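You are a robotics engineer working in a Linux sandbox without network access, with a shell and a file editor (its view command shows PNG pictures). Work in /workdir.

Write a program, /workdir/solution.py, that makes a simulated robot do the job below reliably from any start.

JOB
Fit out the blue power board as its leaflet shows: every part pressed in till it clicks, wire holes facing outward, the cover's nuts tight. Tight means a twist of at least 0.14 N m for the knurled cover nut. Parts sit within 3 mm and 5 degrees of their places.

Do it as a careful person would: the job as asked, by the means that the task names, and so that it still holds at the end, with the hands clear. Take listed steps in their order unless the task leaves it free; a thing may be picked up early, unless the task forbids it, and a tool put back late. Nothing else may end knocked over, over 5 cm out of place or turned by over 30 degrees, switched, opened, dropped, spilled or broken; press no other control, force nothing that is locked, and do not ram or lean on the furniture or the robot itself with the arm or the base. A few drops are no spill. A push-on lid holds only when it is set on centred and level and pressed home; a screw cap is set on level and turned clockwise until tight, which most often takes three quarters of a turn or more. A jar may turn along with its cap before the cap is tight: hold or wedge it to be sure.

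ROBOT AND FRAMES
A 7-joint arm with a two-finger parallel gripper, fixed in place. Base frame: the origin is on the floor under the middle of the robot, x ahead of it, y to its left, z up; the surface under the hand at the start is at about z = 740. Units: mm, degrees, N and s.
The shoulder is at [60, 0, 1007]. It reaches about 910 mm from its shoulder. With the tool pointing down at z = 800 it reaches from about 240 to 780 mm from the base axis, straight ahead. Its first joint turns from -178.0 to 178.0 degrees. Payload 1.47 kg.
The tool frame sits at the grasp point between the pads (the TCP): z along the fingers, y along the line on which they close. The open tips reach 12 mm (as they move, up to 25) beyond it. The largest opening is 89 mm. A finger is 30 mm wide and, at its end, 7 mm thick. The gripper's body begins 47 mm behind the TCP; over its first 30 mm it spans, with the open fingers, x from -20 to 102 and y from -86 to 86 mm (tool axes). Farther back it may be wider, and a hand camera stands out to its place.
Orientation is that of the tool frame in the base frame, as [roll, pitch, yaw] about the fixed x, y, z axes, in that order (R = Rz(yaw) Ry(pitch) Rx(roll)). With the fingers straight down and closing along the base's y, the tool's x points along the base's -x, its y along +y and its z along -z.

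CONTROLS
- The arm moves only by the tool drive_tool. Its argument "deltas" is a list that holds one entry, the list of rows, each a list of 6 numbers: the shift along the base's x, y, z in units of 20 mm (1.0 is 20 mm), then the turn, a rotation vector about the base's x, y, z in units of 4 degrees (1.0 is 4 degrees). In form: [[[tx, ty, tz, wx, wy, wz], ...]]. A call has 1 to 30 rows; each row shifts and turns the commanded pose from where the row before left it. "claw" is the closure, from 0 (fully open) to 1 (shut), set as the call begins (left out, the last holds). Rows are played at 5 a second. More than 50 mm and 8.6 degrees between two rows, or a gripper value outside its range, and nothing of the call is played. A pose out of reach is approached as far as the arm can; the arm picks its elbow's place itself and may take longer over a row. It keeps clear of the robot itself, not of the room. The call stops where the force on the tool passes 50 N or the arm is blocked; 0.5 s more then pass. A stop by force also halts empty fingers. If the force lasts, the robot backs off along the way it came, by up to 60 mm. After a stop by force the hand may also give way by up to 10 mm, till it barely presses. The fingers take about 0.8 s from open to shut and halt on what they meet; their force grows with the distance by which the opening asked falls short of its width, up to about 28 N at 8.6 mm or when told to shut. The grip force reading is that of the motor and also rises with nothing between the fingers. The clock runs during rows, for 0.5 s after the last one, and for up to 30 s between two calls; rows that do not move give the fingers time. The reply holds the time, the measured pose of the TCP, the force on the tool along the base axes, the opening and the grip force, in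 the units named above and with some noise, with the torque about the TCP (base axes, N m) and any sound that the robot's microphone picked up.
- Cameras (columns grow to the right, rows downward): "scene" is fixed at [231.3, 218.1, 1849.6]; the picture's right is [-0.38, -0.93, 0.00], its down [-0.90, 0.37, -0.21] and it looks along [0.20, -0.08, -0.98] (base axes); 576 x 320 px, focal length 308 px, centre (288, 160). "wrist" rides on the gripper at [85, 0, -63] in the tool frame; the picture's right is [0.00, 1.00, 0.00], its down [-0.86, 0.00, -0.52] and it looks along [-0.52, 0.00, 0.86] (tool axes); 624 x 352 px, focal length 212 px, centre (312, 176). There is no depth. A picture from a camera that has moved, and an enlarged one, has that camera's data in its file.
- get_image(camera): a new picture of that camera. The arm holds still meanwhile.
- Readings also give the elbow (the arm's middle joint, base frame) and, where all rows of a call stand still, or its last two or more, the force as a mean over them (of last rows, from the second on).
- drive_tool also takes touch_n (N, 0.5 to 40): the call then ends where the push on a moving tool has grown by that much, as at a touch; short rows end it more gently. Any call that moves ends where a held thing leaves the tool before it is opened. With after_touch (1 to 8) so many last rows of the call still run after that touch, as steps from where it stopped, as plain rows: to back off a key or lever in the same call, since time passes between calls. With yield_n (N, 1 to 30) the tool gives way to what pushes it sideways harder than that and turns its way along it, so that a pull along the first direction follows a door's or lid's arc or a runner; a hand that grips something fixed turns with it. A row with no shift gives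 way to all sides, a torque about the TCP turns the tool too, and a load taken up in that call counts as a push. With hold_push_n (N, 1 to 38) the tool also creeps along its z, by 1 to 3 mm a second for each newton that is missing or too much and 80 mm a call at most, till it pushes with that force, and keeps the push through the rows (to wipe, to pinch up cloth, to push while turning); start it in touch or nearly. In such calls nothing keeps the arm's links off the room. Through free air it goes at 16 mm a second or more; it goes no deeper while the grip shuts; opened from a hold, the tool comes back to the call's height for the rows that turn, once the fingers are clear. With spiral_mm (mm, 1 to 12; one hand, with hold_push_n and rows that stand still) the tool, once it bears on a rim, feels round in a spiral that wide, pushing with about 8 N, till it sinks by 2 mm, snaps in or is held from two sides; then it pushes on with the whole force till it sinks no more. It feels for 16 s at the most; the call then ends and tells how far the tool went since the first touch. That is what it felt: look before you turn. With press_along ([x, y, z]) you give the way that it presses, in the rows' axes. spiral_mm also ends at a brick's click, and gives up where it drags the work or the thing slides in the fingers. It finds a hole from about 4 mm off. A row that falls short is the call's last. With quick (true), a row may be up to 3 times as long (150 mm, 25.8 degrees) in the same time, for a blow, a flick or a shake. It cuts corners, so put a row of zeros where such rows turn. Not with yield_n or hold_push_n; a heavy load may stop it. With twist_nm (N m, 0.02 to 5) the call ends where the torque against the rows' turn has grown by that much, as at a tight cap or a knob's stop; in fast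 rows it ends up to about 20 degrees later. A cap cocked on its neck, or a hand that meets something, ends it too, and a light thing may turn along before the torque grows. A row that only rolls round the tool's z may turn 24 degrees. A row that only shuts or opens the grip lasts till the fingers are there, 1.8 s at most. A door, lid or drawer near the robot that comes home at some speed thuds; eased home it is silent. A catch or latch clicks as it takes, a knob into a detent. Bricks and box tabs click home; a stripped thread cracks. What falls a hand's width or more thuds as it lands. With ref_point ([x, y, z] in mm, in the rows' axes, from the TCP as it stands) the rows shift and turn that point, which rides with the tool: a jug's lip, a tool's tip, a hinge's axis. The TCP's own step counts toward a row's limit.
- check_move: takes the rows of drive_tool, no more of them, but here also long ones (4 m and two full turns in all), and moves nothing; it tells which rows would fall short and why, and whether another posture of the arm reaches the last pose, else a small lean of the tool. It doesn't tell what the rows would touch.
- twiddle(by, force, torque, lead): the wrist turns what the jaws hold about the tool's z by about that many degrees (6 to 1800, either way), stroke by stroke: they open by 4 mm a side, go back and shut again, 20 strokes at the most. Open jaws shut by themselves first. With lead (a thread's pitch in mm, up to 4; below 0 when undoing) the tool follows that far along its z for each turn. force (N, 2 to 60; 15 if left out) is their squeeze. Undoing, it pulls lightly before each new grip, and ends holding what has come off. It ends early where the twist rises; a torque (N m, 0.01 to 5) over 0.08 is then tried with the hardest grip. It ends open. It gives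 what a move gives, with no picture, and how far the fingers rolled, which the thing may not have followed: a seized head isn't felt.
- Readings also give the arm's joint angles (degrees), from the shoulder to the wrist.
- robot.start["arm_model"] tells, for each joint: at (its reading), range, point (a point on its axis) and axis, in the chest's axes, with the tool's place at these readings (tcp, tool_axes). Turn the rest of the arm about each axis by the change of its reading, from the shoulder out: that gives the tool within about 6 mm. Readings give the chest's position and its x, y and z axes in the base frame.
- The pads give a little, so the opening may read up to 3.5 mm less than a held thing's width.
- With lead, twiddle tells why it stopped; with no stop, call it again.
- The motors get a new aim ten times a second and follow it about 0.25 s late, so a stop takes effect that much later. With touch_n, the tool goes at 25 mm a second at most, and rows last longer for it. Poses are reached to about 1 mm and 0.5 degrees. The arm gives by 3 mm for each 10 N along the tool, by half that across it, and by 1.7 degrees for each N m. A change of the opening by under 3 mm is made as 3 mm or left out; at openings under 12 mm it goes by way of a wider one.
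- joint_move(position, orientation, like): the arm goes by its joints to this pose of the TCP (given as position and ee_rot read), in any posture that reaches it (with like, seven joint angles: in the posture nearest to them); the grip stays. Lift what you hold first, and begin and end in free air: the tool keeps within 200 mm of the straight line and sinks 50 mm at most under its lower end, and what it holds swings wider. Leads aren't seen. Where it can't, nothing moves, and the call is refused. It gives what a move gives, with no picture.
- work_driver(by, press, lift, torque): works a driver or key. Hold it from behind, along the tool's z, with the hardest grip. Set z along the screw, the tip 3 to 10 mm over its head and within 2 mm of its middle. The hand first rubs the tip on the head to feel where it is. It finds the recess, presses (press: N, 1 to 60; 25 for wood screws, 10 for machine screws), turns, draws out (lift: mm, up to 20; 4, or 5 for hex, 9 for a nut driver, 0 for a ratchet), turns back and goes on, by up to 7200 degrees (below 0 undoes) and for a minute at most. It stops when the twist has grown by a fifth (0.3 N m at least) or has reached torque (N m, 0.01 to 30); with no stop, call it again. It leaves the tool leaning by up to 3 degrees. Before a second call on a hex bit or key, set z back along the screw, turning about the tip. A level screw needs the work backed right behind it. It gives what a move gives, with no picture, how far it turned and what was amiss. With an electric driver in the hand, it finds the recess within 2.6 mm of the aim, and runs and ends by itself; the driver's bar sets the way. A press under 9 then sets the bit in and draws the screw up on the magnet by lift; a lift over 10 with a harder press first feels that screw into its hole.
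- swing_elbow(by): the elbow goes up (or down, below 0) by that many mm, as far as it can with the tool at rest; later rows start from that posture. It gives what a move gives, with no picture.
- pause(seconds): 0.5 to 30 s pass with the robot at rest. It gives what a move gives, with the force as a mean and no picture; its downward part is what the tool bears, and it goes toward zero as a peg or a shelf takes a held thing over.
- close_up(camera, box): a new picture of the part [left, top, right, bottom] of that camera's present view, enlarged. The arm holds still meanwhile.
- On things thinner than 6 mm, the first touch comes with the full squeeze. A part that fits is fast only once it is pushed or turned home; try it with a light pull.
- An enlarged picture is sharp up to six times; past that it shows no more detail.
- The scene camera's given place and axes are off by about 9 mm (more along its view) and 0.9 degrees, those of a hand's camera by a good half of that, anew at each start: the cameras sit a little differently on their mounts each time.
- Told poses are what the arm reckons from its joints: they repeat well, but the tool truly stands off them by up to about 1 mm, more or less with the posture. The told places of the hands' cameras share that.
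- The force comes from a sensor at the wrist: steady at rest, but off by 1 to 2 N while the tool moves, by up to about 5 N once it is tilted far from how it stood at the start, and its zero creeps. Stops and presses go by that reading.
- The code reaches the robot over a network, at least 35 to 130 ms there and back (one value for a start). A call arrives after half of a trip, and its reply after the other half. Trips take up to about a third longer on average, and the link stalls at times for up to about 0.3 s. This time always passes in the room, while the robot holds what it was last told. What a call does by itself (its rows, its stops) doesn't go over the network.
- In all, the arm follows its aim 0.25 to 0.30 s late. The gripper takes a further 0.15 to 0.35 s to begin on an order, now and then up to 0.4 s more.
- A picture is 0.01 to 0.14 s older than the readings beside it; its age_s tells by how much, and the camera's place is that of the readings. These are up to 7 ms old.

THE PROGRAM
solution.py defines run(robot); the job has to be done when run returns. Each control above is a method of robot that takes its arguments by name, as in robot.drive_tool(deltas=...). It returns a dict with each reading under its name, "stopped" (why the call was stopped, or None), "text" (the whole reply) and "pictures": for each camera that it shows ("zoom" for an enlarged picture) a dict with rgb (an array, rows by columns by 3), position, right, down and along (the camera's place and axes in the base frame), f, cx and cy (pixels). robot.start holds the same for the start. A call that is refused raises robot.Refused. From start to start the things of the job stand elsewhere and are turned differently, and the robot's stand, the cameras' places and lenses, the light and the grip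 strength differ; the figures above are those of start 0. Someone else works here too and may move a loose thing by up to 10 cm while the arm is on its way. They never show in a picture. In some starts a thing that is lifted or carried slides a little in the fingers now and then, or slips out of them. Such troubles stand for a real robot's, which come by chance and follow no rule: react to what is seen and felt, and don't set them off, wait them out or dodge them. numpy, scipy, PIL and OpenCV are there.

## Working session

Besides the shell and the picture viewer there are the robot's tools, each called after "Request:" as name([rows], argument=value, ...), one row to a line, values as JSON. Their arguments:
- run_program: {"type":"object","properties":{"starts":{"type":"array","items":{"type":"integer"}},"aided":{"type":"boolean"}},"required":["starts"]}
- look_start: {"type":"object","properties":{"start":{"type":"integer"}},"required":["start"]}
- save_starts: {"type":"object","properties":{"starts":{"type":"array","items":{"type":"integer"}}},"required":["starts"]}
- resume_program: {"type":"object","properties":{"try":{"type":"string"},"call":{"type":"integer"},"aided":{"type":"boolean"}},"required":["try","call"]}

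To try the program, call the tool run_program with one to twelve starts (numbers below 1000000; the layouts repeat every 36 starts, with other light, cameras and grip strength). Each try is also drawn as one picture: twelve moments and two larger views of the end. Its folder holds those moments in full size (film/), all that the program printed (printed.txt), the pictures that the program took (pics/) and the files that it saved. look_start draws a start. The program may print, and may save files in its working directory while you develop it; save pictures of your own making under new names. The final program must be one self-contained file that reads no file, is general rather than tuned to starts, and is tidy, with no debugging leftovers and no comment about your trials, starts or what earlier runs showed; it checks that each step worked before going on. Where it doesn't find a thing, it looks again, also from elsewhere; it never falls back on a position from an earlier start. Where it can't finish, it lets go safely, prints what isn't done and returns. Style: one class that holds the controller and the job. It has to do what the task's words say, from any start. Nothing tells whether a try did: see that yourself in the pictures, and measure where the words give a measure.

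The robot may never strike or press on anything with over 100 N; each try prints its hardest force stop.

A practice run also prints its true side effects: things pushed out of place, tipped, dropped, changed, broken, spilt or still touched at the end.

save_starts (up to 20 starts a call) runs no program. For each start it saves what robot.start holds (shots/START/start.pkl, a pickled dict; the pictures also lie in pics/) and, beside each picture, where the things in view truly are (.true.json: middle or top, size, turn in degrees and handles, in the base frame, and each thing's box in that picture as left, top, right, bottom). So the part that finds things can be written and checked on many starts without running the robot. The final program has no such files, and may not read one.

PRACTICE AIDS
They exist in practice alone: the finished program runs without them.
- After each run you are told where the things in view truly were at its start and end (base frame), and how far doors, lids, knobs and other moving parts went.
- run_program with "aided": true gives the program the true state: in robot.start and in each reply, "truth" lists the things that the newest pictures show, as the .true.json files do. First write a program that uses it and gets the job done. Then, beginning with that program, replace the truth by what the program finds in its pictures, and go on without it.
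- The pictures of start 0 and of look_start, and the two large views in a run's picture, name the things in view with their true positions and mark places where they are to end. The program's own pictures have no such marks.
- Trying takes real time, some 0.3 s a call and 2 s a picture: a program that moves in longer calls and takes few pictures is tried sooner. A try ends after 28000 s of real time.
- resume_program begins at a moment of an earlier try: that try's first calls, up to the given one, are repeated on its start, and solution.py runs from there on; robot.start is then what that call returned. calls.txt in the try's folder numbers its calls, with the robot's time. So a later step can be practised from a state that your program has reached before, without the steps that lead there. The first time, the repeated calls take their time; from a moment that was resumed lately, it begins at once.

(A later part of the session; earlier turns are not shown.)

```bash
cd /workdir; cat dev/src/h_plan.py
```

```text
# ---------------------------------------------------------------- what stands in the way

def skin(shape):
    """Points all over a shape, with the space about its pins and the lead-ins of its sockets."""
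    if not hasattr(shape, "skin"):
        boxes = shape.boxes.copy()
        boxes[:, 1, 2] = np.maximum(boxes[:, 1, 2], 0)
        if hasattr(shape, "plate"):
            boxes[:, 0, 2] = boxes[:, 1, 2] = boxes[:, 1, 2] + 0.7 * (boxes[:, 1, 2] > 10)
        shape.skin = np.vstack([box_points(box, 0.7) for box in boxes])
    return shape.skin


def widened(heights, reach):
    return cv2.dilate(heights, cv2.getStructuringElement(cv2.MORPH_ELLIPSE, (2 * reach + 1,) * 2))


def footprint(things, margin):
    """Where these things stand, in cells of 4 mm."""
    mask = np.zeros((EXTENT / 4).astype(int), np.uint8)
    for thing in things:
        mask[cells(mask, carry(thing.frame, skin(thing.shape)))] = 1
    return widened(mask, margin // 4) > 0


def strangers(heights, things):
    """What of the carved heights is no known thing's fringe. What has no back to be seen is the
    leaflet, which leans away, or a wall; the rest is low kit."""
    solid = (heights > 0) & ~footprint(things, 8) & (bulky(heights) | ~footprint(things, 16))
    solid = ndimage.binary_opening(solid, np.ones((3, 3)))
    closed = ndimage.binary_closing(np.pad(solid, 4, mode="edge"), np.ones((7, 7)))[4:-4, 4:-4]
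    behind = np.cumsum(np.logical_and.accumulate(closed[::-1], 0)[::-1], 0)
    beside = np.logical_and.accumulate(closed[:, ::-1], 1)[:, ::-1] & (table_grid(4, 0)[..., 1] > 450)
    heights = np.where(behind, 8 + 8.5 * behind, np.minimum(heights, 36) * solid)
    return np.where(beside, 600, heights).astype(np.float32)


def out_of_bounds(foreign):
    """Where no part is looked for: deep in the leaflet or a wall, and in or beyond other kit."""
    kit = (foreign > 0) & (foreign <= 36) & (table_grid(4, 0)[..., 1] < 0)
    kit = ndimage.binary_opening(ndimage.binary_closing(kit, np.ones((3, 3))), np.ones((15, 15)))
    beyond = np.logical_or.accumulate(kit[:, ::-1], 1)[:, ::-1]
    return ndimage.binary_erosion(beyond | (foreign > 36), iterations=3, border_value=1)


def make_terrain(things, foreign):
    """Heights above the table: as they are, and widened for fingers, hand and arm to keep away by."""
    grid = table_grid(4, TABLE)
    before = (grid[..., 0] < 290) & (np.abs(grid[..., 1]) < 450) & bulky(foreign)
    fine = np.roll(np.kron(foreign * ~before, np.ones((4, 4), np.float32)), (-2, -2), (0, 1))
    for thing in things:
        points = carry(thing.frame, skin(thing.shape))
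        np.maximum.at(fine, cells(fine, points), (points[:, 2] - TABLE).astype(np.float32))
    coarse = widened(fine, 2)[::4, ::4].copy()
    return Record(fine=fine, snug=widened(fine, 1), roomy=widened(fine, 4), wide=widened(coarse, 4),
                  arm=widened(coarse, 15), room=4 * ndimage.distance_transform_edt((coarse == 0) & ~before),
                  inland=4 * ndimage.distance_transform_edt(foreign == 0))


def clearance(heights, points):
    """How high the lowest of these points (the last axis but one) is above a map of heights."""
    return (points[..., 2] - TABLE - heights[cells(heights, points)]).min(-1)


def hand_room(terrain, tools, openings, fingers="snug"):
    """How high the hand is above what is under it, at any of these openings."""
    room = np.inf
    for opening in openings:
        tips, rest = hand_points(round(opening))
        room = np.minimum(room, clearance(getattr(terrain, fingers), carry(tools, tips)))
    return np.minimum(room, clearance(terrain.roomy, carry(tools, rest)) - 2.5)


def reachable(arm, terrain, tools):
    """The postures for these tool poses, and which of them the arm can take clear of everything."""
    joints, good = postures(arm, tools)
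    return joints, good & (arm_room(arm, terrain, joints) > 0)


def arm_room(arm, terrain, joints):
    points = forward(arm, joints)[1]
    forearm = points[:, 5, None] + np.linspace(0, 1, 5)[:, None] * (points[:, 3] - points[:, 5])[:, None]
    return clearance(terrain.arm, forearm) - 60


# ---------------------------------------------------------------- grasps

FIT, STAND, LAY, FETCH = range(4)
STEEPEST, PAD = 67.5, 15.0


def bearing_spots(shape, frame, closing):
    """Points of a part's body that the pads may bear on, and the width of a patch of them all."""
    low, high = shape.body
    way = closing @ frame[:3, :3]
    if shape.radial and abs(way[2]) < 0.5:
        return np.linspace(Z * low[2], Z * high[2], 25), high[2] - low[2]
    across = np.argmax(np.abs(way))
    steps = (np.mgrid[:9, :9].reshape(2, -1).T - 4) / 9 * (0.5 if across == 2 else 1)
    spots = np.insert(steps, across, 0, 1) * (high - low)
    return spots + (low + high) / 2, np.sqrt(np.prod(np.delete(np.ptp(spots, axis=0), across))) * 9 / 8


def jaw_options(part):
    """Ways to close the jaws on a part: the direction, the part's pose once they have squared it,
    the corners that they have to span, and a cost."""
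    shape, frame = part.shape, part.frame
    body, middle = box_corners(shape.body), carry(frame, shape.body.mean(0))
    if shape.radial:
        level = unit(np.cross(frame[:3, 2], Z + 0.001 * X))
        for angle in range(0, 180, 15):
            closing = turn(frame[:3, 2] * angle) @ level
            if abs(closing[2]) < 0.55:
                yield closing, frame, shape.hulls[0], 3 * abs(closing[2])
    for k in (2,) if shape.radial else (1,) if shape is COVER else (0, 1, 2):
        axis, corners, cost = frame[:3, k], shape.corners if k == 2 else body, 5.0 * (k == 2)
        slope = abs(90 - angle_between(axis, Z))
        if 3 < slope < 42:
            yield axis, frame, corners, cost + slope / 25
        for skew in (0, -14, 14, -28, 28)[:1 if shape is COVER else 5] * bool(slope < 25):
            closing = turn(Z * skew) @ unit(axis * (1, 1, 0))
            spin = aligning(axis, closing)
            yield (closing, pose(middle - spin @ middle, spin) @ frame, corners,
                   cost + (slope > 3) * (0.5 + slope / 30) + abs(skew) / 6)


def grasp_rotations(closing, axis):
    """The tool's rotations with its jaws along closing, and the way up between its pads."""
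    up = unit(Z - closing * closing[2])
    side = np.cross(closing, up)
    along = np.degrees(np.arctan2(axis @ side, axis @ up))
    backs = [np.cos(a) * up + np.sin(a) * side for a in np.radians(np.r_[-67, -60:61:7.5, 67, -64, 64, along])]
    return up, side, np.array([np.c_[np.cross(back, jaws), jaws, -back] for back in backs
                               if angle_between(back, Z) < STEEPEST for jaws in (closing, -closing)])


@lru_cache(maxsize=256)
def hand_corners(opening):
    return np.vstack([box_corners(box) for box in list(hand_boxes(opening)) + HAND_REAR])


def resting_ways(shape, held, width):
    """How a part can be put down from these holds, which differ by shifts only: the purpose, the side
    that is then up, their costs, and from which of them the hand gets it near enough to the table."""
    sides = [X, -X, unit(X - Z), unit(-X - Z)] if shape is FUSE else [X, -X, Y, -Y]
    if shape.radial:
        sides = [unit(-held[0, 2, :3] * (1, 1, 0) + 1e-6 * X)]
    corners = hand_corners(round(width))
    for purpose, up in [(STAND, Z)] * shape.stands + [(LAY, side) for side in sides] + [(FETCH, -Z)]:
        way = held[0, :3, :3] @ up
        tilt = angle_between(way, -Z)
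        if tilt < STEEPEST + 2 and abs(way[1]) < 0.3:
            room = (corners @ way - 2.5 * (corners[:, 2] < -20)).min() - held[:, :3, 3] @ way - (shape.corners @ up).min()
            fall = np.maximum(0, 1.2 * (purpose == STAND) - room)
            cost = 4.5 * purpose + max(0, tilt - 30) / 12 + fall / 2 + (-0.9 < up[2] < 0)
            yield purpose, up, cost, fall < (11 if purpose == LAY else 0.5)


def upright(shape, held):
    """Whether a hold lets the hand stand steeply enough to fit the part from above."""
    return angle_between(held[:3, 2], -Z) < (36 if shape.pins else 13) and abs(held[1, 2]) < 0.23


def grasps_of(part, arm, terrain):
    """The ways to take a part that seem clear of the terrain, in bundles that differ by shifts only."""
    shape = part.shape
    for closing, squared, corners, cost in jaw_options(part):
        reach = carry(part.frame, corners) @ closing
        width, centre = np.ptp(carry(squared, corners) @ closing), carry(squared, shape.body.mean(0))
        centre = centre + closing * ((reach.min() + reach.max()) / 2 - centre @ closing)
        spots, patch = bearing_spots(shape, squared, closing)
        spots, tip = carry(squared, spots), tip_of(width)
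        up, side, rotations = grasp_rotations(closing, squared[:3, 2])
        within_reach = reachable(arm, terrain, pose(centre - rotations[:, :, 2] * tip, rotations))[1]
        top, depths = (spots @ up).max(), np.array([4.5, 7.5, 10, 13, 17, 21.0])
        sag = width / 2 * abs(part.frame[:3, :3] @ (closing @ squared[:3, :3]) @ up)
        offsets = np.arange(-16, 16.1, 1 if shape is FUSE else 2)
        for rotation in rotations[within_reach]:
            drop = PAD * abs(rotation[:, 0] @ up)
            deepest = pose(centre + offsets[:, None] * side + up * (top - depths[-1] + drop - centre @ up)
                           - rotation[:, 2] * tip, rotation)
            for play, fingers, dear in ((10, "roomy", 0), (9, "snug", 0.8), (4.5, "snug", 2.0)):
                opening = np.ptp(reach) + play
                lift = (0.6 - hand_room(terrain, deepest, (width, opening), fingers)) / up[2]
                lifts = np.maximum(lift[:, None], depths[-1] - depths)
                tools = shifted(deepest[:, None], lifts[..., None] * up)
                local = (spots - up * sag - tools[..., None, :3, 3]) @ rotation
                inset = 2.5 if len(spots) == 25 else 0
                borne = (np.abs(local[..., 0]) < PAD - inset) & (local[..., 2] < tip - 0.3 - inset * drop / PAD)
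                size = patch * borne.mean(-1) ** (1 if inset else 0.5)
                aside = np.abs(np.sum(borne * (local[..., 0] - local[..., 0].mean(-1, keepdims=True)), -1)
                               / np.maximum(borne.sum(-1), 1))
                costs = (cost + dear + 14 / np.maximum(size, 0.1) + 3 * np.maximum(0, 4.4 - size) + 0.08 * aside
                         + 0.02 * np.abs(local[..., 0].mean(-1)) + 0.5 * (lift[:, None] > lifts - 0.1)
                         + max(0, angle_between(rotation[:, 2], -Z) - 58) / 16)
                fresh = np.diff(lifts, prepend=99) < -0.5
                good = (size > 3.2) & fresh & (local[..., 2].min(-1) > tip - 36)
                if good.any():
                    yield Record(tools=tools[good], costs=costs[good], squared=squared, width=width, opening=opening,
                                 up=up, fingers=fingers)
                if lift.min() < 1:
                    break


def seats_of(part, board):
    """The poses in which a part is fitted."""
    yaws = range(0, 360, 30 if part.shape is NUT else part.shape.alike)
    return np.array([board.frame @ part.seat @ flat_pose(0, 0, 0, yaw) for yaw in yaws])


def cheapest(arm, terrain, joints, tools, costs, count=150):
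    """The index of the tool pose that costs least, the way there included, among those within reach."""
    order = np.argsort(costs)
    for first in range(0, min(len(order), 6 * count), count):
        batch = order[first:first + count]
        there, good = reachable(arm, terrain, np.concatenate([tools[batch], shifted(tools[batch], Z * 60)]))
        good = good.reshape(2, -1).all(0)
        if good.any():
            total = costs[batch] + np.abs(there[:len(batch)] - joints).max(1) / 120 + strain(arm, there[:len(batch)])
            return batch[np.argmin(np.where(good, total, np.inf))]
    return None


def strain(arm, joints):
    """A cost for postures near the ends of the joints' ranges."""
    return np.maximum(0, 1 - np.minimum(joints - arm.limits[:, 0], arm.limits[:, 1] - joints).min(1) / 20)


def fitting_costs(scene, part, held, width):
    """For each way that a part may sit (rows) and each of these holds: a cost, which grows with how far
    the hand keeps the part from its seat, and is infinite where the socket wouldn't catch it."""
    shape, tools = part.shape, seats_of(part, scene.fixtures[0])[:, None] @ inverse(held)
    short = -hand_room(scene.terrain, tools, (width, width + 5))
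    costs = 1.0 * (hand_room(scene.terrain, shifted(tools, Z * shape.caught), (width + 6,), "roomy") < 0)
    tilt = angle_between(held[:, :3, 2], -Z)
    if shape.pins:
        return np.where(short < shape.caught, costs + tilt / 14 + 0.5 * np.maximum(0, short + 1), np.inf)
    tips = carry(inverse(held), [(side * PAD, 0, tip_of(width)) for side in (-1, 1)])
    return np.where((short < 6) & (tips[..., 2].min(-1) > 1.8), costs + tilt / 3, np.inf)


def seat_for(scene, part, held, width):
    """The pose in which to fit a part that is held so, or None."""
    if not upright(part.shape, held):
        return None
    frames, costs = seats_of(part, scene.fixtures[0]), fitting_costs(scene, part, held[None], width)[:, 0]
    good = np.isfinite(costs)
    best = cheapest(scene.arm, scene.terrain, scene.joints, shifted(frames[good], Z * 6) @ inverse(held), costs[good])
    return None if best is None else frames[good][best]


def free_spots(scene, count=24):
    """Places on the bare table with room about them, each with a cost; near ones are better."""
    grid, terrain = table_grid(4, TABLE), scene.terrain
    costs = np.maximum(0, 105 - terrain.room) / 25 + np.maximum(0, 130 - terrain.inland) / 50 + 99 * (terrain.room < 36)
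    costs += np.abs(length(grid[..., :2]) - 470) / 60
    for end in (scene.fixtures[0].frame, forward(scene.arm, scene.joints[None])[0][0]):
        costs += length(grid[..., :2] - end[:2, 3]) / 350
    spots = []
    for _ in range(count):
        best = np.unravel_index(np.argmin(costs), costs.shape)
        spots.append((grid[best].astype(float), costs[best]))
        costs[length(grid - grid[best]) < 45] = 999
    return [spot for spot in spots if spot[1] < 99]


def next_grasps(shape, frames, up, tilt):
    """For a part at rest with this side up: tool poses, so far off the vertical, that would right it."""
    centres, tools = carry(frames, shape.body.mean(0)), []
    centres[:, 2] = np.maximum(TABLE + 1, centres[:, 2] - 5)
    for way in [Z] if abs(up[2]) < 0.8 else [X, -X, Y, -Y]:
        outward = frames[:, :3, :3] @ way
        rotations = turn(Z * bearing_of(-outward)[:, None]) @ turn(Y * -tilt) @ DOWN
        tools.append(pose(centres + rotations @ (PAD + 0.7, 0, -25), rotations))
    return np.stack(tools, 1)


def place_for(scene, shape, held, width, up):
    """The pose in which to set a held part down on the table with this side up, or None."""
    terrain = scene.terrain
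    rest = pose(Z * -(shape.corners @ up).min(), aligning(up, Z) if up[2] > -0.99 else turn(X * 180))
    rest[:2, 3] -= carry(rest, shape.middle)[:2]
    places = [(flat_pose(*spot, yaw) @ rest, cost) for spot, cost in free_spots(scene) for yaw in range(0, 360, 20)]
    if not places:
        return None
    frames, costs = map(np.array, zip(*places))
    lift = np.maximum(0, -hand_room(terrain, frames @ inverse(held), (width, width + 10), "roomy"))
    lift += 99 * (clearance(terrain.wide, carry(frames, skin(shape)[::len(skin(shape)) // 200])) < -0.5)
    good = lift < min(lift.min(), 13) + 0.5
    frames, costs = shifted(frames, lift[:, None] * Z)[good], costs[good]
    if up[2] < 0.5 and good.any():
        strains = 0
        for tilt in (60, 67):
            ahead = next_grasps(shape, frames, up, tilt).reshape(-1, 4, 4)
            joints, fine = reachable(scene.arm, terrain, ahead)
            fine &= reachable(scene.arm, terrain, shifted(ahead, Z * 70))[1]
            fine &= hand_room(terrain, ahead, (shape.radius * 2 + 10,), "roomy") > 0
            strains = strains + np.where(fine, 3 * strain(scene.arm, joints), 8).reshape(len(frames), -1)
        costs += strains.min(1)
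    best = cheapest(scene.arm, terrain, scene.joints, frames @ inverse(held), costs)
    return None if best is None else frames[best]


def choose_grasp(scene, part, to_fit=True):
    """The grasp that brings a part nearest to being fitted, or None."""
    shape, choices = part.shape, []
    for bundle in grasps_of(part, scene.arm, scene.terrain):
        held = inverse(bundle.tools) @ bundle.squared
        risks = bundle.costs + sum(3.0 for failed in part.failed if gap(failed, bundle.tools[0])[1] < 25)
        ways = list(resting_ways(shape, held, bundle.width))
        if to_fit and upright(shape, held[0]):
            costs = fitting_costs(scene, part, held, bundle.width)
            if np.isfinite(costs).any():
                tools = shifted(seats_of(part, scene.fixtures[0]), Z * 20) @ inverse(held[0])
                cost = costs[reachable(scene.arm, scene.terrain, tools)[1]].min(0, initial=np.inf)
                ways.append((FIT, Z, cost, np.isfinite(cost)))
        for purpose, _, cost, good in ways:
            total = risks + cost + 2 * part.aims.count(purpose)
            best = np.flatnonzero(good)[np.argsort(total[good])][:3]
            choices += [(total[k], purpose, bundle, bundle.tools[k], held[k], risks[k]) for k in best]
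    for cost, purpose, bundle, tool, held, risk in sorted(choices, key=lambda choice: choice[0])[:600]:
        path = shifted(tool, np.array([0, 6, 12, 24, 40])[:, None] * bundle.up)
        if (hand_room(scene.terrain, path, (bundle.opening,), bundle.fingers).min() > 0
                and reachable(scene.arm, scene.terrain, path[::4])[1].all()
                and (purpose != FIT or seat_for(scene, part, held, bundle.width) is not None)):
            return Record(tool=tool, held=held, purpose=purpose, cost=cost, risk=risk, width=bundle.width,
                          opening=bundle.opening, up=bundle.up)
    return None


def choose_drag(scene, part, least):
    """How to draw a part by its top to where it has at least so much more room about it: the pose
    in which the shut fingers bear on it, and the way; or None."""
    shape, terrain = part.shape, scene.terrain
    points = carry(part.frame, skin(shape)[::len(skin(shape)) // 300])
    middle = carry(part.frame, shape.body.mean(0))
    top = np.r_[middle[:2], points[length(points[:, :2] - middle[:2]) < 4, 2].max(initial=middle[2])]
    walls = -widened(-terrain.fine, 1)
    room = np.minimum(ndimage.distance_transform_edt(terrain.snug - walls < 2), shape.radius + 14)
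    spans, drags = np.arange(0, 130, 4.0), []
    for way in turn(Z * np.arange(0, 360, 15)[:, None])[:, :, 0]:
        above = clearance(walls, points + spans[:, None, None] * way)
        ends = middle + spans[:, None] * way
        inland = terrain.inland[cells(terrain.inland, ends)]
        free = np.logical_and.accumulate((above > min(0, above[0]) - 1) & (inland >= min(inland[0], 45)))
        worth = room[cells(room, ends)] - spans / 16 - np.maximum(0, length(ends[:, :2]) - 740) / 4
        best = 3 + np.argmax(np.where(free, worth, -np.inf)[3:])
        if free[best] and worth[best] > worth[0] + least:
            drags.append((worth[best], way * min(spans[best], 32)))
    tilts = np.repeat([0, 22, 40, 55], 18)
    rotations = np.array([hand_down(20 * k) @ turn(Y * tilt) for k, tilt in enumerate(tilts)])
    tools = pose(top - rotations[:, :, 2] * tip_of(0) + rotations[:, :, 0] * 15.7 * (tilts > 0)[:, None], rotations)
    for _, way in sorted(drags, key=lambda drag: -drag[0]):
        path = shifted(tools[:, None], np.linspace(0, 1, 6)[:, None] * way)
        good = hand_room(terrain, path, (0,)).min(1) > 0.5
        good[good] = reachable(scene.arm, terrain, path[good, -1])[1] if good.any() else []
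        best = cheapest(scene.arm, terrain, scene.joints, tools[good], np.abs(tilts[good] - 22) / 15)
        if best is not None:
            return Record(tool=tools[good][best], way=way)
    return None


def on_support(shape, frame, terrain):
    """A pose that was seen to sink into the table or a tray's floor, or to float just over it, put onto it."""
    corners = carry(frame, np.vstack(shape.hulls + [shape.corners[shape.corners[:, 2] < 0]]))
    floor = TABLE + np.minimum(-widened(-terrain.fine, 3)[cells(terrain.fine, corners)], TRAY_TOP)
    sunk = (floor - corners[:, 2]).max()
    return shifted(frame, Z * sunk * (sunk > -1.2))


# ---------------------------------------------------------------- viewpoints and routes

def in_the_open(terrain, tools, opening, load=None):
    """How high the hand, and the points of what it carries, are above all that is near them."""
    points = hand_points(round(opening))[1][::2]
    points = np.vstack([points, hand_corners(round(opening))] + ([] if load is None else [load]))
    return clearance(terrain.wide, carry(tools, points))


def viewpoints(scene, mount, point, radius, distance, count):
    """Tool poses from which the camera sees a ball about a point from different sides."""
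    ways = np.array([turn(Z * azimuth) @ turn(Y * polar)[:, 2] for polar in (12, 32, 46) for azimuth in range(0, 360, 30)])
    spans = np.arange(radius, distance, 3.0)
    hidden_by = -clearance(scene.terrain.snug, point + spans[:, None] * ways[:, None])
    tools, looks, costs = [], [], []
    for way, blocked in zip(ways, hidden_by):
        for yaw in (0, 60, -60, 120, -120, 180):
            for far in (1, 1.3):
                tool = viewing_pose(mount, point + way * distance * far, point, bearing_of(point) + yaw)
                x, y, z = carry(inverse(tool @ mount), point)
                eyes = carry(inverse(tool), point + 0.8 * radius * sphere_points(12))
                if abs(x) < 0.75 * z and -0.6 * z < y < 0.3 * z and not hidden(eyes, mount[:3, 3], hand_boxes(88.8)).any():
                    tools.append(tool), looks.append(way)
                    costs.append(np.clip(blocked + 3, 0, 9) / 3 + 3 * (far - 1) + abs(x / z) / 2)
    tools, looks, costs = map(np.array, (tools, looks, costs))
    joints, good = reachable(scene.arm, scene.terrain, tools)
    good &= in_the_open(scene.terrain, tools, 88.8) > 25
    chosen, last, spread = [], scene.joints, np.full(len(tools), 48.0)
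    for _ in range(count * good.any()):
        total = costs + strain(scene.arm, joints) + np.abs(joints - last).max(1) / 130 - spread / 12
        best = np.argmin(np.where(good, total - (not chosen) * (looks[:, 2] < 0.9), np.inf))
        chosen.append(tools[best])
        last, spread = joints[best], np.minimum(spread, angle_between(looks, looks[best]))
    return chosen


def way_out(scene, tool, opening, load, height):
    """Tool poses that lead up to a height and then away from tall things, ending in the open."""
    above = shifted(tool, Z * max(0, TABLE + height - carry(tool, np.vstack([hand_corners(round(opening)), load]))[:, 2].min()))
    inward = unit((np.array([430, 0, 0]) - above[:3, 3]) * (1, 1, 0))
    tries = shifted(above, np.array([inward * far + Z * up for far in (0, 25, 50, 90, 140) for up in (0, 30)]))
    room = np.minimum(in_the_open(scene.terrain, tries, opening, load) - 15, 0) - 99 * ~reachable(scene.arm, scene.terrain, tries)[1]
    return [above, tries[np.argmax(room)]]


def route_to(scene, target, opening, load):
    """Postures that lead from the arm's present one to a pose in the open, clear of everything."""
    arm, last, best = scene.arm, postures(scene.arm, target[None])[0][0], (-np.inf, None)
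    ends = forward(arm, np.array([scene.joints, last]))[0][:, :3, 3]
    for inward, up in ((0, 0), (40, 50), (100, 120), (170, 220)):
        stops = [bent_to(arm, joints, end * np.r_[[max(1 - inward / length(end[:2]), min(1, 380 / length(end[:2])))] * 2, 1] + Z * up)
                 for joints, end in zip((scene.joints, last), ends)] * bool(up)
        route = [scene.joints]
        for stop in stops + [last]:
            route += joint_route(arm, route[-1], stop)
        path = np.vstack([np.linspace(a, b, int(np.abs(b - a).max() / 4) + 2) for a, b in zip(route, route[1:])])
        room = min(in_the_open(scene.terrain, forward(arm, path)[0], opening, load).min(), arm_room(arm, scene.terrain, path).min() + 20)
        best = max(best, (room, route[1:]), key=lambda pair: pair[0])
        if room > 10:
            break
    return best[1]
```

```bash
cd /workdir; cat dev/src/c_models.py dev/debug.py dev/lg.sh dev/tools.py
```

```text
# ---------------------------------------------------------------- the kit
# The board's frame lies on the table under its middle, with x along the rows as the leaflet shows
# them and y toward the relays. A part's frame is in the middle of its body's underside, and has
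# the board's axes once the part is fitted.

TABLE = 740.0
FUSE_SEATS = [(-86 + 24 * k, 0, 17.0) for k in range(6)]
RELAY_SEATS = [(-98 + 46 * k, 47, 21.1) for k in range(4)]
BUZZER_SEAT, MODULE_SEAT = (100, -8, 16.6), (94, 42, 17.3)
TERMINAL_SOCKETS = {6: (-90, -48, 16.2), 2: (-45, -48, 16.2), 4: (-2, -48, 16.2), 3: (42, -48, 16.2),
                    5: (90, -48, 16.2)}
STUDS, STUD_TOP, SHOULDER, COVER_REST = (-113, 61), 50.0, 33.6, 21.6
POCKETS = {3: (-52, -35), 2: (0, -35), 4: (52, -35), 6: (-42, 12), 5: (42, 12)}
TRAY_TOP, POCKET_TOP = 6.0, 15.0


def solid_shape(solids, rows, step, extra=(), **more):
    """A shape of boxes, each with the options of its edges, and of further edges and boxes."""
    edges = [box_edges(*box, step, **options) for box, options in solids]
    return make_shape(edges + rows, [box for box, _ in solids] + list(extra), **more)


def board_shape():
    solids = [(block(0, 0, 0, 6, 256, 146), dict(corner=7, fillet=0.5)),
              (block(0, 0, 6, 7.6, 246, 136), dict(corner=2, floor=False))]
    sockets = [(seat, 30) for seat in RELAY_SEATS] + [(seat, 21) for seat in FUSE_SEATS]
    for (x, y, z), wide in sockets + [(MODULE_SEAT, 38), (BUZZER_SEAT, 21.7)]:
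        solids.append((block(x, y, 7.6, z, wide, wide), dict(fillet=0.3)))
    rows = [rectangle(x, y + side, z, 1.7, 6.0, 3) for x, y, z in FUSE_SEATS for side in (-4.6, 4.6)]
    for poles, (x, y, z) in TERMINAL_SOCKETS.items():
        solids.append((block(x, y, 7.6, z, 5.08 * poles + 7.3, 12.4), {}))
        rows.append(rectangle(x, y, z, 5.08 * poles + 3.5, 8.6, 3))
    rows += [cylinder_edges(x, 0, SHOULDER, STUD_TOP, 2.5, 3, 0.8, False) for x in STUDS]
    rows += [circle(x, y, 9.2, 2.9, 2) for x in (-117, 117) for y in (-62, 62)]
    posts = [box for x in STUDS for box in disc_blocks(x, 0, 7.6, SHOULDER, 4.7) + disc_blocks(x, 0, 7, STUD_TOP, 2.5)]
    colours = {1: "blue", **{len(solids) - 1 - k: "green" for k in range(len(TERMINAL_SOCKETS))}}
    return solid_shape(solids, rows, 3, posts, size=(256, 146), plate=solid_shape(solids[:1], [], 4), nests=[],
                       colours=colours)


def tray_shape(size, nests, pegs=()):
    solids = [(block(0, 0, 0, TRAY_TOP, *size), dict(corner=7, fillet=0.5))]
    solids += [(block(x, y, TRAY_TOP, z, wide + 7.2, deep + 7.2), dict(floor=False)) for x, y, z, wide, deep in nests]
    solids += [(block(x, y, TRAY_TOP, 9.5, 3.4, 3.4), dict(floor=False)) for x, y in pegs]
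    return solid_shape(solids, [rectangle(*nest, 3) for nest in nests], 3, size=size,
                       plate=solid_shape(solids[:1], [], 4), nests=nests)


def box_corners(box):
    return np.array([(x, y, z) for x in np.array(box)[:, 0] for y in np.array(box)[:, 1] for z in np.array(box)[:, 2]], float)


def part_shape(solids, rows, step, extra=(), body=None, hulls=None, alike=360, blades=(), metal=None, radial=False,
               stands=True, caught=0.0):
    """A part. Its body is what the jaws take, its hulls have its colour and its blades the metal's.
    It looks the same when turned about its z by alike degrees; if radial, its body is round.
    Its socket keeps it upright once it is no more than caught above its seat."""
    shape = solid_shape(solids, rows + list(blades), step, extra, alike=alike, metal=metal, radial=radial,
                        stands=stands, caught=caught, blades=[samples[:, :3] for samples in blades])
    shape.body = np.array(body or solids[0][0], float)
    shape.hulls = hulls or [box_corners(shape.body)]
    shape.corners = np.vstack([box_corners(box) for box in shape.boxes])
    shape.middle = (shape.corners.min(0) + shape.corners.max(0)) / 2
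    shape.core = 0.6 * box_corners(shape.body) + 0.4 * shape.body.mean(0)
    shape.radius = length(shape.corners - shape.middle).max()
    shape.pins = -shape.corners[:, 2].min()
    return shape


def drum(z0, z1, radius):
    return [np.vstack([circle(0, 0, z, radius, 4)[:, :3] for z in (z0, z1)])]


def blade(x, y, along, wide, long, tip, taper):
    bends = [(-wide, 0), (-wide, taper - long), (-tip, -long), (tip, -long), (wide, taper - long), (wide, 0)]
    return outline([(x, y, 0) + along * a / 2 + Z * z for a, z in bends], np.cross(along, Z), 1.5, PIN, False)


def fuse_shape():
    solids = [(block(0, 0, 0, 10, 4.3, 18.5), dict(fillet=0.3)), (block(0, 0, 10, 12.3, 5.6, 19.1), dict(fillet=0.3))]
    blades = [blade(0, y, Y, 5.1, 6.6, 3.2, 1.6) for y in (-4.7, 4.7)]
    return part_shape(solids, [], 1.5, [block(0, 0, -6.6, 0, 0.45, 14.5)], block(0, 0, 0, 12.3, 5, 19), alike=180,
                      blades=blades, metal="grey", stands=False, caught=4.6)


def relay_shape():
    spots = [(-8.5, 0, Y), (8.5, 0, Y), (0, 8, X), (0, -8, Y)]
    return part_shape([(block(0, 0, 0, 25, 28, 28), dict(fillet=1.1))], [rectangle(0, -10.15, 25, 22, 3.2, 1.5)], 2,
                      [block(0, -1.4, -11, -10.6, 18, 20)], metal="brass", caught=5.5,
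                      blades=[blade(x, y, way, 6.5, 11, 4.5, 1.3) for x, y, way in spots])


def terminal_shape(poles):
    long = 3.8 + 5.08 * poles
    solids = [(block(0, 0, 0, 14, long, 15), dict(fillet=0.7)), (block(0, 2, -6.6, 0, long - 1.8, 7.1), {})]
    tip = outline([(a * (long / 2 - 1.9), 2 + b * 2.55, -7.9) for a, b in ((-1, -1), (1, -1), (1, 1), (-1, 1))], -Z, 1.5)
    holes = [outline([(x - 1.5, -7.5, 4), (x + 1.5, -7.5, 4), (x + 1.5, -7.5, 8.6), (x - 1.5, -7.5, 8.6)], -Y, 1.5)
             for x in 5.08 * (np.arange(poles) - (poles - 1) / 2)]
    return part_shape(solids, [tip] + holes, 1.5, [block(0, 2, -7.9, -6.6, long - 3.8, 5.1)], stands=False, caught=3.5,
                      hulls=[box_corners(solids[0][0]), box_corners(block(0, 2, -7.6, 0, long - 2, 6.9))])


def module_shape():
    fins = [(block(4.69 * k, 3.55, 10.2, 22.15, 1.5, 32.7), dict(floor=False)) for k in range(-4, 5)]
    pins = [cylinder_edges(x, y, -5.9, 0, 1, 1.5) for x, y in ((-12, 12), (-12, -12), (12, 5), (12, -5))]
    return part_shape([(block(0, 0, 0, 10.2, 40, 40), dict(fillet=0.85))] + fins, pins, 2.5,
                      [block(0, 0, -5.9, -5.5, 26, 26)], block(0, 0, 0, 22.15, 40, 40), caught=3.0)


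def buzzer_shape():
    rows = [cylinder_edges(0, 0, 0, 15, 11.9, 2, 0.9), circle(0, 0, 15, 2, 1.5)]
    rows += [cylinder_edges(x, 0, -6, 0, 0.8, 1.5) for x in (-6, 6)]
    return part_shape([], rows, 2, disc_blocks(0, 0, 0, 15, 11.9) + [block(0, 0, -6, -5.6, 13.6, 1.6)],
                      block(0, 0, 0, 15, 23.8, 23.8), drum(0, 15, 11.8), 180, radial=True, caught=3.0)


def nut_shape():
    rows = [cylinder_edges(0, 0, 3.4, 12.4, 11.06, 2), circle(0, 0, 12.4, 2.5, 1.5), circle(0, 0, 0, 2.5, 1.5, -Z),
            cylinder_edges(0, 0, 0, 3.4, 5.5, 2)]
    return part_shape([], rows, 2, disc_blocks(0, 0, 3.4, 12.4, 11.06) + disc_blocks(0, 0, 0, 3.4, 5.5),
                      block(0, 0, 3.4, 12.4, 22, 22), drum(3.4, 12.4, 11.06), 10, radial=True)


def cover_shape():
    rim = outline([(-97, -17, 15), (97, -17, 15), (97, 17, 15), (-97, 17, 15)], Z, 3, PIN)
    holes = [circle(x, 0, 15, 3, 1) for x in (-87, 87)]
    shape = part_shape([], [rim] + holes, 3, [block(0, 0, 0, 15, 194, 34)], block(0, 0, 0, 15, 194, 34), alike=180)
    shape.kind[:] = MARK
    return shape


BOARD = board_shape()
SMALL_TRAY = tray_shape((170, 216), [(-60 + 24 * k, -82, 13.6, 1.7, 15.8) for k in range(6)]
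                        + [(x, y, POCKET_TOP, 2.7 + 5.08 * poles, 7.8) for poles, (x, y) in POCKETS.items()],
                        [(-30, 72), (30, 72)])
RELAY_TRAY = tray_shape((152, 200), [(x, y, 18, 22.6, 24.5) for x in (-38, 38) for y in (-70, -5)]
                        + [(-38, 62.5, 13.5, 28, 28), (38, 62.5, 13.5, 15.8, 3.6)])
FUSE, RELAY, MODULE, BUZZER, NUT, COVER = (fuse_shape(), relay_shape(), module_shape(), buzzer_shape(), nut_shape(),
                                           cover_shape())
TERMINALS = {poles: terminal_shape(poles) for poles in TERMINAL_SOCKETS}


def job_parts():
    """The leaflet's steps, each a list of parts with their seats on the board."""
    def part(name, shape, colour, seat):
        return Record(name=name, shape=shape, colour=colour, seat=pose(seat), frame=None, fitted=False,
                      refuted=[], failed=[], aims=[], rounds=0, drags=0)

    fuses = zip(("purple", "orange", "brown", "red", "blue", "yellow"), FUSE_SEATS)
    relays = zip(("black", "grey", "yellow", "teal"), RELAY_SEATS)
    return [[part(f"{colour} fuse", FUSE, colour, seat) for colour, seat in fuses],
            [part("cover", COVER, None, (np.mean(STUDS), 0, COVER_REST))],
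            [part(f"{side} nut", NUT, "brass", (x, 0, COVER_REST + 15)) for side, x in zip(("left", "right"), STUDS)],
            [part(f"{colour} relay", RELAY, colour, seat) for colour, seat in relays],
            [part("buzzer", BUZZER, "black", BUZZER_SEAT), part("module", MODULE, "grey", MODULE_SEAT)],
            [part(f"{poles} pole terminal", TERMINALS[poles], "green", socket - 2 * Y)
             for poles, socket in TERMINAL_SOCKETS.items()]]


# ---------------------------------------------------------------- the hand, in the tool's frame

def tip_of(opening):
    """How far the fingertips reach beyond the TCP; they move on an arc."""
    return np.sqrt(55 ** 2 - (opening / 2 - 9) ** 2) - 29.9


@lru_cache(maxsize=256)
def hand_boxes(opening):
    half, tip = opening / 2, tip_of(opening)
    side = [(15.7, half, half + 7, tip - 40, tip), (10.5, half + 7, half + 13, tip - 40, tip - 10.5),
            (18, half + 2, half + 20, tip - 55, tip - 38), (18, min(half, 14), half + 36, -77, tip - 54)]
    boxes = [[(-x, min(s * a, s * b), z0), (x, max(s * a, s * b), z1)] for x, a, b, z0, z1 in side for s in (-1, 1)]
    return np.array(boxes + [[(-20, -52, -77), (20, 52, -50)]])


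HAND_REAR = [[(45, -24, -105), (104, 24, -48)], [(-42, -52, -150), (38, 52, -77)], [(-54.5, -28, -135), (-42, 28, -78)],
             [(-46, -46, -250), (46, 46, -150)]]


@lru_cache(maxsize=256)
def hand_points(opening):
    """Points all over the fingers, and over the rest of the hand with the camera and the flange."""
    boxes = list(hand_boxes(opening)) + HAND_REAR
    tips = np.vstack([box_points(box, 2.4) for box in boxes[:4]])
    rest = np.vstack([box_points(box, 7 if k < 8 else 12) for k, box in enumerate(boxes[4:])])
    return tips[(tips[:, 2] > tips[:, 2].max() - 22) | (np.arange(len(tips)) % 3 == 0)], rest


def finger_shape(opening):
    """Those edges of the fingers that stand out against what lies behind them."""
    half, tip, rows = opening / 2, tip_of(opening) - 0.5, []
    for s in (-1, 1):
        rows += [edge((-14.6, s * half, tip - 32), (-14.6, s * half, tip - 5), -X, -s * Y, 1.5),
                 edge((-11, s * half, tip - 0.6), (11, s * half, tip - 0.6), Z, -s * Y, 1.5),
                 edge((15.7, s * (half + 6.9), tip - 9), (15.7, s * (half + 6.9), tip - 4), X, s * Y, 1),
                 edge((14.7, s * (half + 2.5), tip - 0.4), (14.7, s * (half + 5.5), tip - 0.4), X, Z, 1)]
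    return make_shape(rows, [])




import pickle,time
np.set_printoptions(suppress=True,precision=1,linewidth=200)
def draw(view,shape,frame,img=None,color=(255,0,255)):
    if img is None: img=(255*(view.rgb/255.)**(1/1.4)).astype(np.uint8)
    idx,p,c=seen_edges(shape,carry(inverse(frame),view.camera[:3,3])); P=carry(frame,p); sc=view.screens; view.screens=[]; g=in_sight(view,P); view.screens=sc
    T=shape.tangent[idx]@frame[:3,:3].T*shape.span[idx,None]*.18
    for a,b in zip(project(view,(P-T)[g])[0],project(view,(P+T)[g])[0]):
        cv2.line(img,tuple((a*16).astype(int).tolist()),tuple((b*16).astype(int).tolist()),color,1,cv2.LINE_AA,4)
    return img
D=Record(n=0,s=None,t=time.time(),calls=0)
def pack(v): return dict(png=cv2.imencode('.jpg',v.rgb[...,::-1],[1,96])[1],tool=v.tool,camera=v.camera,f=v.f,centre=v.centre,opening=v.opening)
def keep(tag,views,draws,**more):
    D.n+=1; ims=[]
    for v in views[:3]:
        im=None
        for sh,f in draws:
            if f is not None: im=draw(v,sh,f,im)
        ims.append(v.rgb if im is None else im)
    cv2.imwrite(f'x{D.n:03d}_{tag}.jpg',np.hstack(ims)[...,::-1])
    pickle.dump(dict(views=[pack(v) for v in views],things={t.name:t.frame for t in D.s.things()},cast=D.s.cast,part=D.part,**more),open(f'x{D.n:03d}_{tag}.pkl','wb')); return f'x{D.n:03d}'
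def fmt(x):
    if isinstance(x,(float,np.floating)): return f'{x:.2f}'.rstrip('0').rstrip('.')
    if isinstance(x,(list,tuple,np.ndarray)): return '['+' '.join(fmt(round(float(y),1) if isinstance(x,np.ndarray) and np.ndim(y)==0 else y) for y in x)+']'
    return str(x)
def log(*a): print(f"[{D.calls} {D.s.reply['clock']:.0f}s {time.time()-D.t:.0f}]",*map(fmt,a),flush=True)
def spy(name):
    def deco(after):
        old=globals()[name]
        def new(*a,**k):
            r=old(*a,**k); after(r,*a,**k); return r
        globals()[name]=new
    return deco
def rel(a,b): return a[:3,3]-b[:3,3],turn_vector(a[:3,:3]@b[:3,:3].T)
@spy('match_closely')
def _(r,views,part,spot):
    n=keep('insp',views,[(part.shape,r and r.frame)],prior=part.frame,name=part.name,got=r and r.frame)
    if r: log(n,'insp',part.name,carry(r.frame,part.shape.middle),'up',r.frame[2,:3].round(2).tolist(),'low',carry(r.frame,part.shape.corners)[:,2].min()-740,'sc',r.score,r.share,r.fill,'lead',D.lead,'shade',shade_of(views,r).round(2).tolist())
    else: log(n,'insp NONE',part.name,spot)
@spy('best_turn')
def _(r,*a): D.lead=r.lead
@spy('match_cover')
def _(r,views,frame): log(keep('cover',views,[(COVER,r and r.frame)],prior=frame),'cover',r and (r.frame[:3,3],yaw_of(r.frame),r.share))
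@spy('last_change')
def _(r,view,part):
    f=part.frame if r is None else r@part.frame; log(keep('last',[view],[(part.shape,f)],prior=part.frame,name=part.name),'last',*(['NONE'] if r is None else rel(f,part.frame)),edge_support([view],part.shape,f)[1])
@spy('match_held')
def _(r,views,shape,held): log(keep('held',views,[(shape,views[0].tool@r[0])],prior=held,got=r[0]),'held',*rel(r[0],held),r[1])
@spy('match_seated')
def _(r,view,shape,seat): log(keep('seated',[view],[(shape,None if r is None else seat@r)],seat=seat),'seated',*(['NONE'] if r is None else rel(r,np.eye(4))))
@spy('choose_grasp')
def _(g,scene,part,*a): log('grasp',part.name,g and ('FSLK'[g.purpose],round(g.cost,1),'risk',round(g.risk,1),'tilt',round(angle_between(g.tool[:3,2],-Z)),'w',round(g.width,1),round(g.opening,1),'jaws',(g.held[1,:3]).round(1).tolist()))
@spy('fit_mount')
def _(r,views,told): log('mount',*rel(r[0],told),r[1])
class Counted:
    def __init__(s,r): s.r=r; s.start=r.start; s.Refused=r.Refused
    def __getattr__(s,n):
        def f(**k):
            D.calls+=1
            try: r=getattr(s.r,n)(**k)
            except s.r.Refused as e: log('REFUSED',n,str(e)[:150]); raise
            h=[l for l in r['text'].split('\n') if l.startswith('heard')]; st=r.get('stopped')
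            if (h and 'snap' not in h[0]) or st and 'changed by as much' not in st or n=='twiddle': log('  !',n,h,st and st[:110],r.get('position'),r.get('fingers rolled',''),r.get('ft_torque') if n=='twiddle' else '')
            if 'truth' in r: D.truth=r['truth']
            return r
        return f
class Debug(BoardFitter):
    def __init__(s,r): D.s=s; D.part=None; super().__init__(Counted(r))
    def advance(s,part):
        if time.time()-D.t>CAP or part.name in SKIP or ONLY and not any(o in part.name for o in ONLY): part.rounds=999; return False
        D.part=part.name; log('==',part.name,part.rounds)
        pickle.dump(dict(calls=D.calls,told=s.told,start=D.start,mount=s.mount,q=s.mount_quality,cast=s.cast,foreign=s.foreign.astype(np.uint16),stale=s.stale,frames={t.name:t.frame for t in s.fixtures+s.parts},fitted=[p.name for p in s.parts if p.fitted]),open(f's{D.calls:04d}.pkl','wb'))
        try: return super().advance(part)
        except (Trouble,s.robot.Refused): raise
        except Exception:
            import traceback; print('BUG',traceback.format_exc()[-900:]); part.rounds+=4; raise Trouble('bug')
    def find_parts(s,views,older):
        before={p.name:p.frame for p in s.parts}; super().find_parts(views,older); D.n+=1
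        pickle.dump(dict(views=[pack(v) for v in views],before=before,things={t.name:t.frame for t in s.things()},cast=s.cast,fitted=[p.name for p in s.parts if p.fitted]),open(f'x{D.n:03d}_survey.pkl','wb'))
        log(f'x{D.n:03d} survey missing',[t.name for t in s.fixtures+s.parts if t.frame is None],'new',[(p.name,p.frame[:3,3].round().tolist()) for p in s.parts if p.frame is not None and not p.fitted and p.frame is not before[p.name] and D.n>1])
    def see_board(s,*views):
        b=s.board.frame; f=None
        try: f=super().see_board(*views); return f
        finally: log(keep('board',list(views),[(BOARD,b if f is None else f)],prior=b,hold=s.hold and s.hold.frame),'board',*(['NONE'] if f is None else rel(f,b)),edge_support(views,BOARD,b if f is None else f)[1])
    def touch(s,target,*a):
        c=s.clicks; r=super().touch(target,*a); log('  touch',r,s.tool[:3,3]-target[:3,3],s.force,'zero',s.zero,'SNAP'*(s.clicks>c)); return r
    def push(s,height,rim,limit):
        L=[]; c=s.clicks
        def h():
            v=height(); t=f'{v:.1f}:{s.force[2]:.0f}'
            if not L or L[-1]!=t: L.append(t)
            return v
        super().push(h,rim,limit); log('  push',' '.join(L),'SNAP' if s.clicks>c else 'no snap',round(height(),1),s.force)
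    def draw(s,part,drag): log('drag',part.name,drag.way,'tilt',round(angle_between(drag.tool[:3,2],-Z))); super().draw(part,drag)
    def measure_fixture(s,f): b=f.frame; super().measure_fixture(f); log('fixture',f.name,f.frame[:2,3],round(yaw_of(f.frame),1),*rel(f.frame,b))
    def level_camera(s,k): super().level_camera(k); log('  level',k)
    def grip(s,o):
        super().grip(o)
        if o==0: log('  shut',s.opening,s.force)
    def let_go(s,p): log('  let go',(s.tool@s.hold.frame)[:3,3],'tilt',angle_between(s.tool[:3,2],-Z)); super().let_go(p)
def run(robot):
    if RESUME:
        d=pickle.load(open(RESUME,'rb')); st=d.get('start') or pickle.load(open('/workdir/shots/0/start.pkl','rb'))
        robot.start={**robot.start,**{k:st[k] for k in ('pictures','arm_model','chest position','chest axes')}}
    D.start={k:robot.start[k] for k in ('arm_model','chest position','chest axes')}; D.start['pictures']=dict(wrist={**robot.start['pictures']['wrist'],'rgb':np.broadcast_to(np.uint8(0),robot.start['pictures']['wrist']['rgb'].shape)[...,:1]})
    s=CLASS(robot)
    if RESUME:
        s.mount,s.mount_quality,s.cast,s.foreign,s.stale=d['mount'],d['q'],d['cast'],d['foreign'].astype(np.float32),d['stale']; D.calls=d['calls']
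        s.told=d.get('told',s.told); s.levelled=5
        for t in s.fixtures+s.parts: t.frame=d['frames'][t.name]
        for p in s.parts: p.fitted=p.name in d['fitted']
    s.fit_out()
    print(' \n'*1200)
RESUME=None
CAP=3600
ONLY=()
SKIP=()
GO_ON=True
CLASS=Debug
#!/bin/bash
# short digest of a run's log
for d in /workdir/runs/$1*; do echo "#### $d"; python3 - $d <<'P'
import sys,re
out=[];cur=None
for l in open(sys.argv[1]+'/printed.txt'):
    l=l.rstrip()
    if not l.strip(): continue
    m=re.match(r'\[(\d+) (\d+)s (\d+)\] +(.*)',l); t=m.group(4) if m else l
    if m: last=m
    if t.startswith('=='):
        n=t[3:].rsplit(' ',1)[0]
        if n!=cur: out.append(f'\n{m.group(1)} {n}:'); cur=n
    elif t.startswith('grasp'): g=re.search(r'\[(\w) ([\d.]+)',t); out.append(' '+(g.group(1)+str(round(float(g.group(2)))) if g else 'NOGRASP'))
    elif t.startswith("drag"): out.append(" D")
    elif t.startswith('push'): out.append('*' if 'SNAP' in t else '.')
    elif 'survey' in t: out.append(' <'+t.replace('survey ','').replace('missing [] ','').replace('new []','')[:110]+'>')
    elif 'twiddle' in t: out.append('T' if 'rose to the torque' in t else 't')
    elif 'REFUSED' in t: out.append(' REF')
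    elif t.startswith('!') and 'left the tool' not in t: out.append(' !('+t[2:60]+')')
    elif not m: out.append(' {'+t.split(': ',1)[-1][:70]+'}')
print(''.join(out),last.groups()[:3])
P
done
import sys,pickle,glob,os,time; sys.path.insert(0,'/workdir/dev')
from lib import *
np.set_printoptions(suppress=True,precision=2,linewidth=170)
def draw(view,shape,frame,img=None,color=(255,0,255),up=1,gain=1.6,hand=True):
    if img is None:
        img=(255*(view.rgb/255.)**(1/gain)).astype(np.uint8); img=cv2.resize(img,None,fx=up,fy=up,interpolation=cv2.INTER_CUBIC)
    idx,p,c=seen_edges(shape,carry(inverse(frame),view.camera[:3,3])); P=carry(frame,p); g=in_sight(view,P,hand=hand)
    T=shape.tangent[idx]@frame[:3,:3].T*shape.span[idx,None]*.22
    for a,b in zip(project(view,(P-T)[g])[0],project(view,(P+T)[g])[0]):
        cv2.line(img,tuple((((a+.5)*up-.5)*16).astype(int).tolist()),tuple((((b+.5)*up-.5)*16).astype(int).tolist()),color,1,cv2.LINE_AA,4)
    return img
def grid(imgs,out,cols=3,scale=1,labels=None):
    h=max(i.shape[0] for i in imgs); w=max(i.shape[1] for i in imgs)
    M=np.zeros((h*((len(imgs)+cols-1)//cols),w*cols,3),np.uint8)
    for k,i in enumerate(imgs):
        i=np.ascontiguousarray(i)
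        if labels: cv2.putText(i,str(labels[k]),(3,14),cv2.FONT_HERSHEY_SIMPLEX,.45,(255,255,0),1,cv2.LINE_AA)
        M[k//cols*h:k//cols*h+i.shape[0],k%cols*w:k%cols*w+i.shape[1]]=i
    if scale!=1: M=cv2.resize(M,None,fx=scale,fy=scale,interpolation=cv2.INTER_AREA)
    cv2.imwrite(out,M[...,::-1])
def fitdims(groups,builder,P,free,reaches=(3,2,1.5,1,.7,.5,.4,.4),mount=None,fitmount=False,slack=.5,spread=(9,9,9,9,9,9),hand=True):
    """groups: list of dict(views,frame,arg); P dict of params (updated)"""
    for reach in reaches:
        nv=sum(len(g['views']) for g in groups); n0=len(free)+6; n=n0+6*len(groups)+3*nv
        H=np.zeros((n,n)); b=np.zeros(n); k=n0+6*len(groups); tot=[]
        H[np.arange(len(free)),np.arange(len(free))]+=1/1.**2
        H[len(free):n0,len(free):n0]+=np.eye(6)*(.01 if fitmount else 1e9)
        for gi,g in enumerate(groups):
            sh=builder(P,*g.get('arg',())); g.setdefault('drift',np.zeros((len(g['views']),3))); g.setdefault('f0',g['frame'])
            D=[]
            for f in free:
                s2=builder({**P,f:P[f]+1e-4},*g.get('arg',())); D.append((s2.points+unit(s2.n1+s2.n2)*s2.fillet[:,None]-sh.points-unit(sh.n1+sh.n2)*sh.fillet[:,None])/1e-4 if len(s2.points)==len(sh.points) else 0*sh.points)
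            D=np.array(D).reshape(len(free),len(sh.points),3)
            o=n0+6*gi; pr=1/np.square(np.array(g.get('spread',spread),float)); H[o:o+6,o:o+6]+=np.diag(pr)
            b[o:o+6]-=pr*np.r_[g['frame'][:3,3]-g['f0'][:3,3],turn_vector(g['frame'][:3,:3]@g['f0'][:3,:3].T)]
            for vi,v in enumerate(g['views']):
                if mount is not None: v.camera=v.tool@mount
                fd=find_edges(v,sh,shifted(g['frame'],g['drift'][vi]),reach,hand=hand)
                J=np.zeros((len(fd.index),n)); J[:,:len(free)]=np.einsum('fnk,nk->nf',D[:,fd.index],fd.across@g['frame'][:3,:3])
                J[:,len(free):n0]=-levers(fd,v.camera[:3,3])@np.kron(np.eye(2),v.tool[:3,:3])
                J[:,o:o+6]=levers(fd,g['frame'][:3,3]); J[:,k:k+3]=fd.across
                w=edge_weights(fd,sh,reach); H+=(J.T*w)@J; b+=(J.T*w)@fd.offset
                sl=g.get('slack',slack); H[k:k+3,k:k+3]+=np.eye(3)/sl**2; b[k:k+3]-=g['drift'][vi]/sl**2; k+=3; tot+=list(fd.offset[fd.strength>.3])
        x=np.linalg.solve(H,b); k=n0+6*len(groups)
        for i,f in enumerate(free): P[f]+=x[i]
        if mount is not None: mount=moved(mount,x[len(free):n0])
        for gi,g in enumerate(groups):
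            g['frame']=moved(g['frame'],x[n0+6*gi:n0+6*gi+6]); m=len(g['views']); g['drift']+=x[k:k+3*m].reshape(-1,3); k+=3*m
    print('med res',np.median(np.abs(tot)).round(3),{f:round(float(P[f]),2) for f in free})
    return mount
MOUNT = pose((85.49, 0, -63.24), np.c_[Y, (-0.8556, 0, -0.5177), (-0.5177, 0, 0.8556)])
def load(path,mount,opening=88.8):
    p=pickle.load(open(path,'rb'))['pic']; return make_view(p,opening,camera_pose(p)@inverse(MOUNT),mount)
def unpack(p):
    v=make_view(dict(rgb=cv2.imdecode(p['png'],1),f=p['f'],cx=p['centre'][0]+.5,cy=p['centre'][1]+.5),p['opening'],p['tool'],inverse(p['tool'])@p['camera']); return v
def survey(k):
    d=pickle.load(open(sorted(glob.glob(f'/workdir/runs/*_start{k}/survey.pkl'))[-1],'rb')); d['views']=[unpack(p) for p in d['views']]; d['calib']=[unpack(p) for p in d.get('calib',[])]; return Record(**d)
def gam(i,g=1.6): return (255*(np.clip(i,0,255)/255.)**(1/g)).astype(np.uint8)
def rec(run,n):
    f=sorted(glob.glob(f'/workdir/runs/{run}*/x{n:03d}_*.pkl'))[0]; d=pickle.load(open(f,'rb')); V=[]
    for p in d['views']:
        v=make_view(dict(rgb=cv2.imdecode(p['png'],1)[...,::-1],f=p['f'],cx=p['centre'][0]+.5,cy=p['centre'][1]+.5),p['opening'],p['tool'],inverse(p['tool'])@p['camera'])
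        V.append(add_colours(v,*d['cast']))
    d['views']=V; return Record(**d)
def crop(v,pt,r,size=200,img=None):
    px,dp=project(v,np.asarray(pt,float)); z=size/2/(r*v.f/dp); M=np.c_[np.eye(2)*z,size/2-z*px]
    return cv2.warpAffine(gam(v.rgb,1.3) if img is None else img,M,(size,size),flags=cv2.INTER_CUBIC)
```

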